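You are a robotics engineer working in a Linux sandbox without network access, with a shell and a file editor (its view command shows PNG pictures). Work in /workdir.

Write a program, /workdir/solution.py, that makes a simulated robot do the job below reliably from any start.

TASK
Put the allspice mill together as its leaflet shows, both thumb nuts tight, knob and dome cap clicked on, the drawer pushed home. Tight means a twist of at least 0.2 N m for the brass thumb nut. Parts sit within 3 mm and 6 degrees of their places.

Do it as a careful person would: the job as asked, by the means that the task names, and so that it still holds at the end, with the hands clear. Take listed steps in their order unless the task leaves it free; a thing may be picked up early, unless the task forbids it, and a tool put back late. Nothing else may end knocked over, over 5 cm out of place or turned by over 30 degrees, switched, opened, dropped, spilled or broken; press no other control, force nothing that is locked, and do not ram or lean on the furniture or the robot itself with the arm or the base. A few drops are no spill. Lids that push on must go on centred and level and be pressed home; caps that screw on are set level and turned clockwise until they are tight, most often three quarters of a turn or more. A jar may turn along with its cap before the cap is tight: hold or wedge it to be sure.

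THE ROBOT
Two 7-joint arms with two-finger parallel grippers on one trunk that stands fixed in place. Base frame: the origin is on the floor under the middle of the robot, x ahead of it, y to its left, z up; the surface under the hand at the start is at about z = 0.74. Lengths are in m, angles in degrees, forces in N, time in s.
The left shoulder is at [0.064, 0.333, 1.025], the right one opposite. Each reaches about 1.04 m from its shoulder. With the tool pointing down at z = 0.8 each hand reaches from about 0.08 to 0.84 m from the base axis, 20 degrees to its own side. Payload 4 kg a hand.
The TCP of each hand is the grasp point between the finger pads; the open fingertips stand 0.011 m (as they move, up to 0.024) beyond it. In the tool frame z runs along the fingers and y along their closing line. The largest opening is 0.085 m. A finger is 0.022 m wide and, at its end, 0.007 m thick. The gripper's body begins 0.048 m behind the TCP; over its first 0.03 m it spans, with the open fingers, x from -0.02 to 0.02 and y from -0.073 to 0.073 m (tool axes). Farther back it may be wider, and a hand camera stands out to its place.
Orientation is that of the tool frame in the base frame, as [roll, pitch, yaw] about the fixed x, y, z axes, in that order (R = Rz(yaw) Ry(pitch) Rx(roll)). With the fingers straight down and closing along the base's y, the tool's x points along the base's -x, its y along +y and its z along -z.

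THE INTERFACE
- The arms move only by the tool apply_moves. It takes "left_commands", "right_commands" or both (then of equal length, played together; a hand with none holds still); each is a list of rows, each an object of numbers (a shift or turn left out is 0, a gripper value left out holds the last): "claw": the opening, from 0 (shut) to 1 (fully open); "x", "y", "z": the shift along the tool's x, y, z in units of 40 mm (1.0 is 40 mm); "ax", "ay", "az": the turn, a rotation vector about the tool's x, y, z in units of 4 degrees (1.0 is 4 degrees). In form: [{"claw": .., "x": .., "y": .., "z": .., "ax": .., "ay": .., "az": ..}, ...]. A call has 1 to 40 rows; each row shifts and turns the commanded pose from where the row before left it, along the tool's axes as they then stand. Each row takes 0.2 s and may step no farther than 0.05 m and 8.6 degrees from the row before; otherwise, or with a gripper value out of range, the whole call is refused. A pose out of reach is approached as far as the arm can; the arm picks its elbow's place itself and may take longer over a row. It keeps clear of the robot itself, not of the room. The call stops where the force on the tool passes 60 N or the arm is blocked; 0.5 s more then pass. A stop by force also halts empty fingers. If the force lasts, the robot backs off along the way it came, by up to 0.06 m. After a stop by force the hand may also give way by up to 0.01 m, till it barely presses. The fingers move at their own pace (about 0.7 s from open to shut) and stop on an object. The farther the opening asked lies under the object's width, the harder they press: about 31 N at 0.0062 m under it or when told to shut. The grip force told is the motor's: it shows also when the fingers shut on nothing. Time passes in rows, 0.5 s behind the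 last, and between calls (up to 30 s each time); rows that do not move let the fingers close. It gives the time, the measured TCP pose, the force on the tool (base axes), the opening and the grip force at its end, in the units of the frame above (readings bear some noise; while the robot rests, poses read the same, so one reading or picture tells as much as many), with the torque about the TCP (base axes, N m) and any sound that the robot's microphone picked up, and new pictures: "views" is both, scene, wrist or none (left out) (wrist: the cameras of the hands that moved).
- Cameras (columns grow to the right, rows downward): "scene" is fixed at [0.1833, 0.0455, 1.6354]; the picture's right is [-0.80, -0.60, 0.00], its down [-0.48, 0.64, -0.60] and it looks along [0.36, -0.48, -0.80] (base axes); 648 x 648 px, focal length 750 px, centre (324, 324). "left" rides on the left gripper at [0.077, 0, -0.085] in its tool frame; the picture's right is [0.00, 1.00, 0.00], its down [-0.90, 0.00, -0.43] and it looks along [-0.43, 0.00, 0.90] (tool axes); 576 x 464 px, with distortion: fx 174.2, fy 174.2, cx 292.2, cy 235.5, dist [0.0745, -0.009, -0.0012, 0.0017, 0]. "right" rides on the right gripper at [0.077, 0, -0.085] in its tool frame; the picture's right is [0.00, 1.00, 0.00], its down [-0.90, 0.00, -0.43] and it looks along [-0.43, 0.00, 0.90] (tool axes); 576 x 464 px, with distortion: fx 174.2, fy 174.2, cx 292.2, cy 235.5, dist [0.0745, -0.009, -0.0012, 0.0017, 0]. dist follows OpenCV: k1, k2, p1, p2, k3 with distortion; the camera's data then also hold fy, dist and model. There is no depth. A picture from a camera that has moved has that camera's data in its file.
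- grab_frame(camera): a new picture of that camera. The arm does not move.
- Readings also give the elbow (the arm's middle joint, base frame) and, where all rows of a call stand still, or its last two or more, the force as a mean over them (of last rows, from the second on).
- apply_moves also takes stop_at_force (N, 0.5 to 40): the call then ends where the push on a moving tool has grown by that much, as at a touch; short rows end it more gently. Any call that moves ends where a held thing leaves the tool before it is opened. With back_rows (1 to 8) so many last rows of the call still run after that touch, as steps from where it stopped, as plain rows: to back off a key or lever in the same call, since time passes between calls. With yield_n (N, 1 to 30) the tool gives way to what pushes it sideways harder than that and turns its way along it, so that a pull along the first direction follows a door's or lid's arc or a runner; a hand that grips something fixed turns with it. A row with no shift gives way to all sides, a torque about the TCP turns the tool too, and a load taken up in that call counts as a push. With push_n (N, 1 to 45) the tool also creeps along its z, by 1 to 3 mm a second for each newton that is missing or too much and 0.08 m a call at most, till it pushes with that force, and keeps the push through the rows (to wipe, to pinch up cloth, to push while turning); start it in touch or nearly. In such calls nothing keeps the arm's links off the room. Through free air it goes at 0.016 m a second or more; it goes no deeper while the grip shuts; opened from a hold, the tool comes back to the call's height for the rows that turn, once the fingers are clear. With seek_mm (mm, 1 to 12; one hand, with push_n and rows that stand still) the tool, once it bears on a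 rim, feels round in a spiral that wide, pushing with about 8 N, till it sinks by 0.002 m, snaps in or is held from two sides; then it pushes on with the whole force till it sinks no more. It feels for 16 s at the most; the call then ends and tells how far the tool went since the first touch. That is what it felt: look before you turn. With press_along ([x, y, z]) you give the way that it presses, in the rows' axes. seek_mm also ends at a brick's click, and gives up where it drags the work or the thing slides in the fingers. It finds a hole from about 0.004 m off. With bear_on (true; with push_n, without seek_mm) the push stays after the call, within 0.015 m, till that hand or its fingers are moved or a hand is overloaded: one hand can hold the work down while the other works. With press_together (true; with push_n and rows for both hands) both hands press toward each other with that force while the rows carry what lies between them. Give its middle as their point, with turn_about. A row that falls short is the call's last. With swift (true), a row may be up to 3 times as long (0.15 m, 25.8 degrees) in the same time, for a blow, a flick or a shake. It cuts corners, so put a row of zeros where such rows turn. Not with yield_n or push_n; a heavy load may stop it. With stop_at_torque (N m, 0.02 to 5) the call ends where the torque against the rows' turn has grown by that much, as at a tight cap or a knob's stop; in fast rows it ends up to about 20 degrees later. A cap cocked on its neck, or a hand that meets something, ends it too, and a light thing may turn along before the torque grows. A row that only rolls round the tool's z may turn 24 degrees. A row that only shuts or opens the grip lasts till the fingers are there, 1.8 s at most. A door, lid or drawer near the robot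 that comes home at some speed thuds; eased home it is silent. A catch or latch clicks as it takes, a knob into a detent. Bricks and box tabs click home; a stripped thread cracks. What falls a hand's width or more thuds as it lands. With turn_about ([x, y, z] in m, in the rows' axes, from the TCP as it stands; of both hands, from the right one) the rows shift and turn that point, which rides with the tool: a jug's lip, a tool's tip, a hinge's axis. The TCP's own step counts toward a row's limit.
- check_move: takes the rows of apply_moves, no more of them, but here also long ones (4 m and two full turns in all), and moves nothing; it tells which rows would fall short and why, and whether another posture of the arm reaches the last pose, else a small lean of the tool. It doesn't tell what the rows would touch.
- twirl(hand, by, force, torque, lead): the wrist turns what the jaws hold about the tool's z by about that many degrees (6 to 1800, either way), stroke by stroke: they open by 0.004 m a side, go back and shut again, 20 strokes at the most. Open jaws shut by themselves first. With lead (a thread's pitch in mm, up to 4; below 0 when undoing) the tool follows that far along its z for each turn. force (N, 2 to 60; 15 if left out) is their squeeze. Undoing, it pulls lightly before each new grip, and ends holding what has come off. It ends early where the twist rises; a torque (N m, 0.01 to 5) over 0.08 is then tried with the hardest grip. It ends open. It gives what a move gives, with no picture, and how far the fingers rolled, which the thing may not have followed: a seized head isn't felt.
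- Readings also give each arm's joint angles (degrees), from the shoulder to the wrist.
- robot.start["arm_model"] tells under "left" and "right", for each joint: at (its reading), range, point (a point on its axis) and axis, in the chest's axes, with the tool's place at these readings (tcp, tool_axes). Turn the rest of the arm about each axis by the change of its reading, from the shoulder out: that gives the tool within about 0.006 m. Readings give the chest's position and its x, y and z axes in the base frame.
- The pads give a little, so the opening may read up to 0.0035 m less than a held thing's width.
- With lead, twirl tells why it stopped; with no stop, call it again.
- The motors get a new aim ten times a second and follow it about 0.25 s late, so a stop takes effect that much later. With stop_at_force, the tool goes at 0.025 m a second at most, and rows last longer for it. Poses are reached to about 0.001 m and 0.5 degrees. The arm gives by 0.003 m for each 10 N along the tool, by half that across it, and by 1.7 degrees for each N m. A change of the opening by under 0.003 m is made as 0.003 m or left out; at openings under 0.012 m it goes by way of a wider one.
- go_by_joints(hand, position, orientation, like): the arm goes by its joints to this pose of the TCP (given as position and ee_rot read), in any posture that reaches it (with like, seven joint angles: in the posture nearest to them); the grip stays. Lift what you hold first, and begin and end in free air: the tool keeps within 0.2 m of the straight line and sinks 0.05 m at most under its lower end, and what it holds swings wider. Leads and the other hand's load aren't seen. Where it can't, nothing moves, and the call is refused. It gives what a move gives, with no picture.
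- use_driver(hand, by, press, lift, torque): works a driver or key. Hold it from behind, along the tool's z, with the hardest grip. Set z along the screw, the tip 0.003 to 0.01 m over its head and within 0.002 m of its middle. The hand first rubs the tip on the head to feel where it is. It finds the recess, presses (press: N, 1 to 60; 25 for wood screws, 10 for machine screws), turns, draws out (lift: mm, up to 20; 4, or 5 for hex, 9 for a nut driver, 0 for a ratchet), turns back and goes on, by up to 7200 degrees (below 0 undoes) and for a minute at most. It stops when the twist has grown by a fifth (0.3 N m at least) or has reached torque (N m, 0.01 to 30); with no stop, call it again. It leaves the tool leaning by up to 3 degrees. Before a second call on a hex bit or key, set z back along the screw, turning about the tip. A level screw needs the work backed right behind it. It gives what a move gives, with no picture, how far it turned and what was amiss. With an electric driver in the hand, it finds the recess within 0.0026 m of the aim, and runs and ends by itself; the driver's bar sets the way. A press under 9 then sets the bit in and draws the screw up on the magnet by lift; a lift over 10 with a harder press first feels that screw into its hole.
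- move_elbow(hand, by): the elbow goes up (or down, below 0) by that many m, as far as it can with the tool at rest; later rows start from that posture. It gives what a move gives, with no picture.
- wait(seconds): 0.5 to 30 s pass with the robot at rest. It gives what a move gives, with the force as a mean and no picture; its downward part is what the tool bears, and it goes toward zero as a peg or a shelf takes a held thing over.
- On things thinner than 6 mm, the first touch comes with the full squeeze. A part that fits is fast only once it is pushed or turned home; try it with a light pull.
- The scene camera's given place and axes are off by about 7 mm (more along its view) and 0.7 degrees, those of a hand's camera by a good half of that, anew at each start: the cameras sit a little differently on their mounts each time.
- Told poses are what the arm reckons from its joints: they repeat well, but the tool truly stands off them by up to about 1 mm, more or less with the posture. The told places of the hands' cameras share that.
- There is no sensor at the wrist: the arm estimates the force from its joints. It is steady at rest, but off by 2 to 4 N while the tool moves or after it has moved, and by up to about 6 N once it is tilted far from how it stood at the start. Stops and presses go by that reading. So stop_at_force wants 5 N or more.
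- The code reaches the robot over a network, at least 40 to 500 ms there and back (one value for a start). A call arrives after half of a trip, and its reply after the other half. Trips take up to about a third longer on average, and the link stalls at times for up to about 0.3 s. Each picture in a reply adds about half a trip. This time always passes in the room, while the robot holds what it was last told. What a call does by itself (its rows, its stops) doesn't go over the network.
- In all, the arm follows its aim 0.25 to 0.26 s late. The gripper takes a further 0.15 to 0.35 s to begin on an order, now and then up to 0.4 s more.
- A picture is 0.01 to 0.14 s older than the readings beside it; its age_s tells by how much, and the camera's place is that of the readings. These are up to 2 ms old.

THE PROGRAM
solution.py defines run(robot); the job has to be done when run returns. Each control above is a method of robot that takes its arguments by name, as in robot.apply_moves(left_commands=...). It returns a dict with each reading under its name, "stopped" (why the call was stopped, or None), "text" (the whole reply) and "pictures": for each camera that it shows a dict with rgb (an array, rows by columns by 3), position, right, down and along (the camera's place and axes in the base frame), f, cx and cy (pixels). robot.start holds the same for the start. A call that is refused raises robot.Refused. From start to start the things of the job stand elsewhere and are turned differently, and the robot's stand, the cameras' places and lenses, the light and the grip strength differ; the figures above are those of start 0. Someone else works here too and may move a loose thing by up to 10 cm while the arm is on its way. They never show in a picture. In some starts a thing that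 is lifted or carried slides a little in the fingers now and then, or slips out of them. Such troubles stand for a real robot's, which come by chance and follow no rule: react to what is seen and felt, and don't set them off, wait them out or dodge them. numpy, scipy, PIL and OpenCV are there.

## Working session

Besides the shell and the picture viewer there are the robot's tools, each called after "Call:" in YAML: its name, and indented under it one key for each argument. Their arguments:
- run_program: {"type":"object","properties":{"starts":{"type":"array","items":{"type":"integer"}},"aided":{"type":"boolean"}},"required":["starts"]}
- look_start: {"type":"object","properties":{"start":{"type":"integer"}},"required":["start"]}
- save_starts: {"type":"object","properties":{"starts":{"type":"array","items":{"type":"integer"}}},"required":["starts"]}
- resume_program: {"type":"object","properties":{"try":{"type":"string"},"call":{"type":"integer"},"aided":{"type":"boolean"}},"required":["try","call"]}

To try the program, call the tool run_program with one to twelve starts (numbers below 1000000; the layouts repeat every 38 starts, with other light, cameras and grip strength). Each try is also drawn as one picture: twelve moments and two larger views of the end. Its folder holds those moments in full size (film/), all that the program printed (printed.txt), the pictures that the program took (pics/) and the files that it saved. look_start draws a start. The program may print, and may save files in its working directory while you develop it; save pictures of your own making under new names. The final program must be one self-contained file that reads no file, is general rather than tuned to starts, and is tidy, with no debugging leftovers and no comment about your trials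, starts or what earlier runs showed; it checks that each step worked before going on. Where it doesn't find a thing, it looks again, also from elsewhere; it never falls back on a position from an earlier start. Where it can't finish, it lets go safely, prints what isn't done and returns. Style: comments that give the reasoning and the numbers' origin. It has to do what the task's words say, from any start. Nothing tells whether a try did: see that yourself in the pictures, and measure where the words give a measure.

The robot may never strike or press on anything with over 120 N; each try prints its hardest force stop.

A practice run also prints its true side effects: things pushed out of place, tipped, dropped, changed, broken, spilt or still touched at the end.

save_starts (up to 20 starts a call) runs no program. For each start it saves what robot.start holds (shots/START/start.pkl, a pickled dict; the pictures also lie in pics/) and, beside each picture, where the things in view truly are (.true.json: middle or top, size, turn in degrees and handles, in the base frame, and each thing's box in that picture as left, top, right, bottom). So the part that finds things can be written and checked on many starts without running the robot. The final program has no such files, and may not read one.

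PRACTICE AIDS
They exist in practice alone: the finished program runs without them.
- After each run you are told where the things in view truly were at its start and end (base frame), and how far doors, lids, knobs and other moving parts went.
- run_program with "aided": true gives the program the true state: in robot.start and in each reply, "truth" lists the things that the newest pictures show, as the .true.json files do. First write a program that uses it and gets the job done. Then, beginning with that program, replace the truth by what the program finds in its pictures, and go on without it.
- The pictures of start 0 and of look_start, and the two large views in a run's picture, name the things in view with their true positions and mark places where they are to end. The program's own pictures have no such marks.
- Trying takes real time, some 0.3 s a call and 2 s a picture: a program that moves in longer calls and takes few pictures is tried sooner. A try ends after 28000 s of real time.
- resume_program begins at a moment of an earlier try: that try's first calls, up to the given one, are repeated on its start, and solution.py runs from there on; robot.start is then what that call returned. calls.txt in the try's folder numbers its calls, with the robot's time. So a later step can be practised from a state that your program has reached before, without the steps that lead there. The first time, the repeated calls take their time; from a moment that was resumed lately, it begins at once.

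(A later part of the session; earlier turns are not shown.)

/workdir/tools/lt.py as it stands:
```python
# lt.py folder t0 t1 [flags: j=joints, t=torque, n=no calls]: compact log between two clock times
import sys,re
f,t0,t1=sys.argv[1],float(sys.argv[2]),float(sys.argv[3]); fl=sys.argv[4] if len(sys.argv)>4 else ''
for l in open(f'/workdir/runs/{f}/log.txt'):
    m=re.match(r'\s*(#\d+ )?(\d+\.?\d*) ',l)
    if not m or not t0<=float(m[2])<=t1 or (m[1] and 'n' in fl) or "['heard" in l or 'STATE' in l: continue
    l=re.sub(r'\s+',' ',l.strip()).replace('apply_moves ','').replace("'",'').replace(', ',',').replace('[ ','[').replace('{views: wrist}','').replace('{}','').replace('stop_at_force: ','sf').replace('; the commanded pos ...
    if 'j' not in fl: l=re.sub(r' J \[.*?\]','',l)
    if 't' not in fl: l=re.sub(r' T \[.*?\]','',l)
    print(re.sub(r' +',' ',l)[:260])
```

Call:
resume_program:
  try: "029_start21"
  call: 41
  aided: true

```text
start 21: the program ran to its end; ended at 374 s after 66 calls; force stops 0; side effects: none; picture: runs/030_start21/film.png
truly, at the start (base frame, m): walnut mill box middle [0.501, -0.355, 0.806], turned -9.0 degrees; ring burr middle [0.663, -0.448, 0.75], turned -46.0 degrees; burr spindle middle [0.729, -0.134, 0.804], turned -97.0 degrees; copper hopper middle [0.395, -0.201, 0.763], turned 55.0 degrees; iron bridge middle [0.678, -0.092, 0.767], turned -97.0 degrees; brass bush middle [0.69, -0.215, 0.75], turned 12.0 degrees; red grind ring middle [0.691, -0.53, 0.747], turned -142.0 degrees; steel crank middle [0.439, -0.564, 0.749], turned 140.0 degrees; catch drawer middle [0.704, -0.32, 0.76], turned 61.0 degrees; brass thumb nut middle [0.566, -0.238, 0.747], turned 89.0 degrees; brass thumb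 nut middle [0.553, -0.49, 0.747], turned -108.0 degrees; black dome cap middle [0.745, -0.241, 0.749], turned 39.0 degrees; walnut crank knob middle [0.842, -0.488, 0.754], turned -60.0 degrees; cork stopper middle [0.532, 0.001, 0.752], turned -90.0 degrees; cork stopper middle [0.532, 0.063, 0.752], turned -90.0 degrees; price sign middle [0.61, 0.065, 0.763], turned -90.0 degrees
truly, at the end (base frame, m): walnut mill box middle [0.501, -0.355, 0.806], turned -9.0 degrees; ring burr middle [0.502, -0.355, 0.818], turned -8.0 degrees; burr spindle middle [0.502, -0.355, 0.856], turned -87.0 degrees; copper hopper middle [0.395, -0.201, 0.763], turned 55.0 degrees; iron bridge middle [0.678, -0.092, 0.767], turned -97.0 degrees; brass bush middle [0.69, -0.215, 0.75], turned 12.0 degrees; red grind ring middle [0.691, -0.53, 0.747], turned -142.0 degrees; steel crank middle [0.439, -0.564, 0.749], turned 140.0 degrees; catch drawer middle [0.704, -0.32, 0.76], turned 61.0 degrees; brass thumb nut middle [0.566, -0.238, 0.747], turned 89.0 degrees; brass thumb nut middle [0.553, -0.49, 0.747], turned -108.0 degrees; black dome cap middle [0.745, -0.241, 0.749], turned 39.0 degrees; walnut crank knob middle [0.842, -0.488, 0.754], turned -60.0 degrees; spindle stand middle [0.705, -0.096, 0.751], turned -97.0 degrees; cork stopper middle [0.532, 0.001, 0.752], turned -90.0 degrees; lemongrass stalk middle [0.547, 0.449, 0.787], turned -90.0 degrees
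step ok spindle 374.2
```

Call:
resume_program:
  try: "029_start27"
  call: 42
  aided: true

```text
start 27: the program ran to its end; ended at 683 s after 111 calls; force stops 0; side effects: none; picture: runs/031_start27/film.png
truly, at the start (base frame, m): walnut mill box middle [0.7, -0.409, 0.806], turned -100.0 degrees; ring burr middle [0.736, -0.554, 0.75], turned -138.0 degrees; burr spindle middle [0.73, -0.248, 0.804], turned -80.0 degrees; copper hopper middle [0.437, -0.248, 0.763], turned -172.0 degrees; iron bridge middle [0.67, -0.223, 0.767], turned -80.0 degrees; brass bush middle [0.893, -0.15, 0.75], turned 32.0 degrees; red grind ring middle [0.555, -0.527, 0.747], turned 37.0 degrees; steel crank middle [0.514, -0.622, 0.749], turned -44.0 degrees; catch drawer middle [0.547, -0.265, 0.76], turned -27.0 degrees; brass thumb nut middle [0.671, -0.628, 0.747], turned 87.0 degrees; brass thumb nut middle [0.539, -0.475, 0.747], turned -1.0 degrees; black dome cap middle [0.716, -0.69, 0.749], turned -125.0 degrees; walnut crank knob middle [0.674, -0.55, 0.754], turned -13.0 degrees; red grinder crank middle [0.141, -0.675, 0.754], turned 90.0 degrees; cork stopper middle [0.532, -0.037, 0.752], turned -90.0 degrees; cork stopper middle [0.532, 0.025, 0.752], turned -90.0 degrees
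truly, at the end (base frame, m): walnut mill box middle [0.701, -0.408, 0.806], turned -100.0 degrees; ring burr middle [0.701, -0.408, 0.818], turned -102.0 degrees; burr spindle middle [0.717, -0.365, 0.821], turned 57.0 degrees; copper hopper middle [0.437, -0.248, 0.763], turned -172.0 degrees; iron bridge middle [0.669, -0.223, 0.767], turned -80.0 degrees; brass bush middle [0.893, -0.15, 0.75], turned 32.0 degrees; red grind ring middle [0.555, -0.527, 0.747], turned 37.0 degrees; steel crank middle [0.514, -0.622, 0.749], turned -44.0 degrees; catch drawer middle [0.547, -0.265, 0.76], turned -27.0 degrees; brass thumb nut middle [0.671, -0.628, 0.747], turned 87.0 degrees; brass thumb nut middle [0.539, -0.475, 0.747], turned -1.0 degrees; black dome cap middle [0.716, -0.69, 0.749], turned -125.0 degrees; walnut crank knob middle [0.674, -0.55, 0.754], turned -13.0 degrees; mill leaflet middle [0.92, -0.45, 0.873], turned -91.0 degrees; spindle stand middle [0.696, -0.219, 0.751], turned -80.0 degrees; rack upright middle [0.677, -0.063, 0.782], turned -90.0 degrees
l, width)
    ~~~~~~~~~~^^^^^^^^^^^^^^^^^^^^^^^^^^^^^^^^^
  File "solution.py", line 1539, in grasp
    raise Trouble(f"the {part.name} wasn't gripped")
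<run_path>.Trouble: the spindle wasn't gripped
```

Call:
resume_program:
  try: "029_start25"
  call: 61
  aided: true

```text
start 25: the program ran to its end; ended at 382 s after 51 calls; force stops 0; side effects: none; picture: runs/032_start25/film.png
truly, at the start (base frame, m): walnut mill box middle [0.711, -0.454, 0.806], turned -3.0 degrees; ring burr middle [0.678, -0.743, 0.75], turned -170.0 degrees; burr spindle middle [0.757, -0.263, 0.804], turned -95.0 degrees; copper hopper middle [0.489, -0.238, 0.763], turned 160.0 degrees; iron bridge middle [0.706, -0.223, 0.767], turned -95.0 degrees; brass bush middle [0.441, -0.419, 0.75], turned 151.0 degrees; red grind ring middle [0.554, -0.483, 0.747], turned 108.0 degrees; steel crank middle [0.636, -0.254, 0.749], turned 109.0 degrees; catch drawer middle [0.57, -0.374, 0.76], turned -171.0 degrees; brass thumb nut middle [0.438, -0.496, 0.747], turned -36.0 degrees; brass thumb nut middle [0.659, -0.607, 0.747], turned 175.0 degrees; black dome cap middle [0.529, -0.579, 0.749], turned 44.0 degrees; walnut crank knob middle [0.725, -0.613, 0.754], turned -135.0 degrees; cork stopper middle [0.532, -0.037, 0.752], turned -90.0 degrees; cork stopper middle [0.532, -0.099, 0.752], turned -90.0 degrees; cork stopper middle [0.532, 0.025, 0.752], turned -90.0 degrees
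truly, at the end (base frame, m): walnut mill box middle [0.655, -0.408, 0.806], turned -19.0 degrees; ring burr middle [0.655, -0.408, 0.818], turned -20.0 degrees; burr spindle middle [0.757, -0.263, 0.804], turned -95.0 degrees; copper hopper middle [0.489, -0.238, 0.763], turned 160.0 degrees; iron bridge middle [0.706, -0.223, 0.767], turned -95.0 degrees; brass bush middle [0.441, -0.419, 0.75], turned 151.0 degrees; red grind ring middle [0.554, -0.483, 0.747], turned 108.0 degrees; steel crank middle [0.636, -0.254, 0.749], turned 109.0 degrees; catch drawer middle [0.571, -0.674, 0.76], turned -170.0 degrees; brass thumb nut middle [0.438, -0.496, 0.747], turned -36.0 degrees; brass thumb nut middle [0.659, -0.607, 0.747], turned 175.0 degrees; black dome cap middle [0.529, -0.579, 0.749], turned 44.0 degrees; walnut crank knob middle [0.725, -0.613, 0.754], turned -135.0 degrees; spindle stand middle [0.733, -0.225, 0.751], turned -95.0 degrees; mill leaflet middle [0.907, -0.4, 0.873], turned -90.0 degrees; cork stopper middle [0.532, -0.099, 0.752], turned -90.0 degrees
step ok burr 381.6
```

Call:
resume_program:
  try: "029_start33"
  call: 63
  aided: true

```text
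start 33: the program ran to its end; ended at 467 s after 108 calls; force stops 0; side effects: none; picture: runs/033_start33/film.png
truly, at the start (base frame, m): walnut mill box middle [0.446, -0.431, 0.806], turned 105.0 degrees; ring burr middle [0.739, -0.392, 0.75], turned -46.0 degrees; burr spindle middle [0.753, -0.132, 0.804], turned -92.0 degrees; copper hopper middle [0.586, -0.302, 0.763], turned -2.0 degrees; iron bridge middle [0.699, -0.095, 0.767], turned -92.0 degrees; brass bush middle [0.776, -0.222, 0.75], turned -12.0 degrees; red grind ring middle [0.673, -0.233, 0.747], turned -90.0 degrees; steel crank middle [0.638, -0.582, 0.749], turned 161.0 degrees; catch drawer middle [0.49, -0.113, 0.76], turned 99.0 degrees; brass thumb nut middle [0.703, -0.463, 0.747], turned 28.0 degrees; brass thumb nut middle [0.734, -0.31, 0.747], turned -168.0 degrees; black dome cap middle [0.624, -0.419, 0.749], turned -171.0 degrees; walnut crank knob middle [0.653, -0.301, 0.754], turned -81.0 degrees; square column middle [0.162, -0.677, 0.78], turned -180.0 degrees; cork stopper middle [0.532, 0.001, 0.752], turned -90.0 degrees; rack upright middle [0.677, 0.037, 0.782], turned -90.0 degrees
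truly, at the end (base frame, m): walnut mill box middle [0.446, -0.431, 0.806], turned 105.0 degrees; ring burr middle [0.446, -0.43, 0.818], turned -76.0 degrees; burr spindle middle [0.446, -0.431, 0.856], turned -91.0 degrees; copper hopper middle [0.446, -0.43, 0.831], turned -2.0 degrees; iron bridge middle [0.446, -0.432, 0.858], turned -75.0 degrees; brass bush middle [0.776, -0.222, 0.75], turned -12.0 degrees; red grind ring middle [0.573, -0.258, 0.747], turned -91.0 degrees; steel crank middle [0.638, -0.582, 0.749], turned 161.0 degrees; catch drawer middle [0.49, -0.113, 0.76], turned 99.0 degrees; brass thumb nut middle [0.703, -0.463, 0.747], turned 28.0 degrees; brass thumb nut middle [0.734, -0.31, 0.747], turned -168.0 degrees; black dome cap middle [0.624, -0.419, 0.749], turned -171.0 degrees; walnut crank knob middle [0.653, -0.301, 0.754], turned -81.0 degrees; red grinder crank middle [0.141, -0.575, 0.754], turned 90.0 degrees; square column middle [0.162, -0.677, 0.78], turned -180.0 degrees; lemongrass stalk middle [0.547, 0.449, 0.787], turned -90.0 degrees
step ok bridge 467.0
```

```bash
cd /workdir; python3 tools/lt.py 030_start21 0 400 n | cut -c1-200; echo; python3 tools/lt.py 031_start27 0 330 n | cut -c1-200;  echo; python3 tools/lt.py 033_start33 0 500 n | grep -v locate | cut -c1-200
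```

```text
115 resumed (029_start21,41) 115.4
128 part spindle 3 q 0.04 [0. 0. 57. 0. 0. -0.] truth [505. -335. 858.] foot 798 yaw -91.0 tilt 22 box yaw -8.6
128 dropped_in spindle False lost True [([0.0,20.0,118.0],22)]
137 locate spindle 3 56 [502. -354.] [740. 808. 797.] merit 0.29 mid [505. -335. 860.4] lean 23 axis 80 yaw -101 cpu 46.5
137 examine spindle True rest 1 truth [505. -335. 858.] foot 798 yaw -91.0 tilt 22
137 searched spindle True truth [505. -335. 858.] foot 798 yaw -91.0 tilt 22 in box frame [([0.0,20.0,118.0],22)]
137 plan spindle cost 0.2 pick [505. -333. 884.] [-100. -5.] put [494. -354. 879.] [178. -28.] cpu 0.4
181 hold spindle 1 kept [-0.1 0. -0.7] slid [-2.7 5.9 1.8] gain 0.02 w 8.0 yaw 263 tilt -28 TRUE [-0.7 -0.5 2.6] tilt 1 (thought 0) SLID
181 box q 0.65 [-0.37 -0.6 ] -0.07
208 sink spindle False calls 6 off (box frame) [1.2 -2.4 2.1] F [2. 4.8 6.2]
210 hold spindle 1 kept [0.9 0.1 0.9] slid [-2.9 6.5 1.2] gain 0.04 w 8.0 yaw 262 tilt -28 TRUE [-0.8 -0. 2.1] tilt 1 (thought 1) SLID
210 box q 0.65 [-0.37 0.89] 0.02
235 sink spindle False calls 6 off (box frame) [1.8 -0.2 1.8] F [-2.4 1. 4.5]
237 hold spindle 1 kept [0.1 0. 0.3] slid [-2.5 5.8 2.1] gain -0.01 w 8.0 yaw 262 tilt -26 TRUE [-0.4 0. 2.1] tilt 0 (thought 1)
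237 box q 0.60 [0.82 -0.47] -0.03
265 sink spindle False calls 7 off (box frame) [0.8 3.5 2.1] F [-4.7 5.7 7.8]
266 TROUBLE the spindle doesnt go into its place
284 locate spindle 3 24 [505. -334.] [740. 808.] merit 0.31 mid [507.5 -324. 838.9] lean 129 axis 80 yaw 85 cpu 10.3
284 examine spindle True rest 1 truth [510. -311. 820.] foot 780 yaw 19.0 tilt 115
284 plan spindle cost inf cpu 0.0
284 plan spindle {turning: False} cost 0.1 pick [510. -313. 848.] [80. -15.] put [638. -417. 789.] [172. -15.] cpu 0.3
325 locate spindle 3 24 [649. -419.] [740.] merit 0.40 mid [628. -418.7 748.4] lean 96 axis 169 yaw -135 cpu 9.8
325 locate spindle 3 24 [628. -419.] [740.] merit 0.32 mid [648.1 -423. 756.9] lean 91 axis 171 yaw 129 cpu 9.4
325 examine spindle True rest 1 truth [628. -420. 748.] foot 727 yaw 100.0 tilt 95
325 plan spindle cost 7.6 pick [637. -421. 772.] [-9. 15.] put [493. -368. 867.] [-122. -76.] cpu 0.2
367 hold spindle 1 kept [0.4 0.1 0.5] slid [-0.1 -8.1 5.1] gain -0.01 w 8.0 yaw 260 tilt -76 TRUE [20.6 0.3 2.6] tilt 4 (thought 0) SLID
367 box q 0.53 [-0.37 -1.07] 0.01
372 sink spindle True calls 4 off (box frame) [0.5 0.1 -1.5] F [0.1 1. -1.5]
374 box q 0.67 [-0.1 0.32] 0.37
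374 part spindle 1 q 0.46 [0.4 0.2 57. -0. -0. -90. ] truth [502. -355. 856.] foot 797 yaw -87.0 tilt 0 box yaw -8.3
374 end cpu 82

114 resumed (029_start27,42) 113.5
125 part spindle 3 q 0.07 [0. 0. 57. 0. 0. 0.] truth [717. -366. 821.] foot 786 yaw 57.0 tilt 113 box yaw -99.9
125 dropped_in spindle False lost True [([-45.0,9.0,81.0],113)]
135 locate spindle 3 56 [700. -408.] [740. 808. 797.] merit 0.38 mid [717.3 -365.5 821.9] lean 113 axis 70 yaw 73 cpu 44.9
135 examine spindle True rest 1 truth [717. -366. 821.] foot 786 yaw 57.0 tilt 113
135 searched spindle True truth [717. -366. 821.] foot 786 yaw 57.0 tilt 113 in box frame [([-45.0,9.0,81.0],113)]
135 plan spindle cost 80.3 pick [716. -369. 840.] [-110. 30.] put [685. -407. 845.] [173. -83.] cpu 0.1
135 plan spindle {turning: False} cost 2.1 pick [712. -380. 842.] [-110. -15.] put [532. -390. 786.] [173. -15.] cpu 0.4
188 locate spindle 3 56 [717. -366.] [740. 808. 797.] merit 0.39 mid [717.1 -365.7 821.5] lean 113 axis 70 yaw 66 cpu 46.3
188 examine spindle True rest 1 truth [717. -366. 821.] foot 786 yaw 57.0 tilt 113
188 TROUBLE the spindle wasnt gripped
188 plan spindle cost 87.2 pick [716. -370. 840.] [-110. 30.] put [685. -407. 845.] [173. -83.] cpu 0.0
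188 plan spindle {turning: False} cost 2.3 pick [712. -379. 842.] [70. 10.] put [563. -393. 786.] [173. 10.] cpu 0.4
234 locate spindle 3 56 [717. -366.] [740. 808. 796.] merit 0.42 mid [717.1 -365.8 821.4] lean 113 axis 69 yaw 70 cpu 42.5
234 examine spindle True rest 1 truth [717. -366. 821.] foot 786 yaw 58.0 tilt 113
234 TROUBLE the spindle wasnt gripped
234 plan spindle cost 80.1 pick [716. -370. 840.] [-111. 30.] put [685. -407. 845.] [173. -83.] cpu 0.1
234 plan spindle {turning: False} cost 5.1 pick [712. -381. 841.] [-111. -15.] put [532. -390. 786.] [173. -15.] cpu 0.4
283 locate spindle 3 56 [717. -366.] [740. 808. 796.] merit 0.41 mid [717.2 -365.6 821.4] lean 113 axis 69 yaw 67 cpu 43.9
283 examine spindle True rest 1 truth [717. -366. 821.] foot 786 yaw 58.0 tilt 113
283 TROUBLE the spindle wasnt gripped
283 plan spindle cost 89.8 pick [716. -370. 840.] [-111. 30.] put [685. -407. 845.] [173. -83.] cpu 0.1
283 plan spindle {turning: False} cost 5.3 pick [712. -379. 842.] [69. 10.] put [563. -393. 787.] [173. 10.] cpu 0.4
330 locate spindle 3 56 [717. -366.] [740. 808. 796.] merit 0.41 mid [717.1 -365.6 821.4] lean 113 axis 69 yaw 66 cpu 42.3
330 examine spindle True rest 1 truth [717. -366. 821.] foot 786 yaw 58.0 tilt 113
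330 TROUBLE the spindle wasnt gripped
330 plan spindle cost 81.1 pick [716. -370. 840.] [-111. 30.] put [685. -407. 845.] [173. -83.] cpu 0.1
330 plan spindle {turning: False} cost 5.6 pick [714. -374. 842.] [-111. 10.] put [539. -390. 787.] [173. 10.] cpu 0.4

177 resumed (029_start33,63) 176.7
177 dropped_in bridge False lost True []
255 examine bridge True rest 0 truth [654. -144. 744.] foot 740 yaw -88.0 tilt 0
255 searched bridge True truth [654. -144. 744.] foot 740 yaw -88.0 tilt 0 in box frame [([223.0,-276.0,4.0],0)]
255 grip bridge [-0. 0. 26.] [-0. 0.] 24 room 13.0
269 spot bridge True merit 0.78 moved [0.1 0.23] -0.1 tool yaw 93 tilt -0
278 TROUBLE the bridge wasnt gripped
278 grip bridge [0. -0. 26.] [180. 0.] 24 room 6
284 spot bridge True merit 0.75 moved [-0.1 -0.13] 0.1 tool yaw 273 tilt -0
292 TROUBLE the bridge wasnt gripped
292 grip ring [-0. -0. 25.] [90. 0.] 34 room 13.0
300 spot ring True merit 0.82 moved [0.08 -0.29] 0.0 tool yaw 90 tilt -0
309 hold ring 1 kept [0.1 0. -0.2] slid [-0.1 0.3 -0.8] gain -0.00 w 34.1 yaw 90 tilt 0 TRUE [-0.4 -0.2 -0.9] tilt 0 (thought 0)
313 sink ring True calls 3 off (box frame) [-0.1 -0.8 0.1] F [0.7 1.3 2.9]
315 grip bridge [-0. 0. 26.] [-0. 0.] 24 room 13.0
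318 spot bridge True merit 0.78 moved [-0.14 -0.3 ] -0.1 tool yaw 92 tilt -0
326 TROUBLE the bridge wasnt gripped
326 grip bridge [0. -0. 26.] [180. 0.] 24 room 6
333 spot bridge True merit 0.74 moved [0.14 0.15] 0.1 tool yaw 272 tilt -0
341 TROUBLE the bridge wasnt gripped
341 grip bridge [28. -0. 26.] [180. 0.] 24 room 13.0
343 spot bridge True merit 0.75 moved [0.02 -0.23] -0.0 tool yaw 273 tilt -0
351 TROUBLE the bridge wasnt gripped
351 grip bridge [28. 0. 26.] [-0. 0.] 24 room 6
358 spot bridge True merit 0.80 moved [0.18 -0.02] -0.0 tool yaw 93 tilt -0
366 TROUBLE the bridge wasnt gripped
416 mount [2.44 -0.6 6.14 0.09 0.2 -0.15] table 740.0 bias [0.15 -0.67 -0.01] cpu 38
416 13 box 445,-431,105; burr 446,-431,-75; spindle 445,-431,0; hopper 446,-431,0; ring 573,-258,0; nut 703,-464,0; cap 624,-419,0; knob 652,-301,0; nut 734,-310,0; bridge 654,-145,92; drawer 491,-113
416 grip bridge [-8. 0. 28.] [180. -30.] 24 room 13.0
426 spot bridge True merit 0.78 moved [-0.21 0.47] 0.1 tool yaw 273 tilt -30
434 TROUBLE the bridge wasnt gripped
434 grip bridge [-50. 0. 26.] [-0. 0.] 24 room 6
441 spot bridge True merit 0.79 moved [0.29 -0.17] 0.0 tool yaw 92 tilt 0
453 hold bridge 1 kept [0. 0. -0.] slid [-0.1 0.2 -0.1] gain 0.00 w 24.0 yaw 105 tilt 0 TRUE [0.1 0.1 -0.3] tilt 0 (thought 0)
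453 box q 0.73 [0.23 0.36] -0.01
463 sink bridge True calls 5 off (box frame) [0.7 0.3 0.1] F [-0.9 1.3 4.8]
467 box q 0.70 [-0.11 0.46] -0.20
467 part bridge 1 q 0.70 [-1.4 -0.2 114. 0. 0. 0. ] truth [446. -432. 858.] foot 854 yaw -75.0 tilt 0 box yaw 105.0
467 end cpu 39
```

```bash
cd /workdir; ls; wc -l src/*
```

```text
log.txt
mill.py
pics
runs
shots
solution.py
src
start0
tmp
tools
   181 src/a_geometry.py
    45 src/b_parts.py
   164 src/c_camera.py
   139 src/d_fit.py
   107 src/e_search.py
   192 src/f_hand.py
   241 src/g_recognise.py
   126 src/h_grips.py
   274 src/i_bench.py
   235 src/j_handling.py
   496 src/k_job.py
    15 src/z_run.py
  2215 total
```

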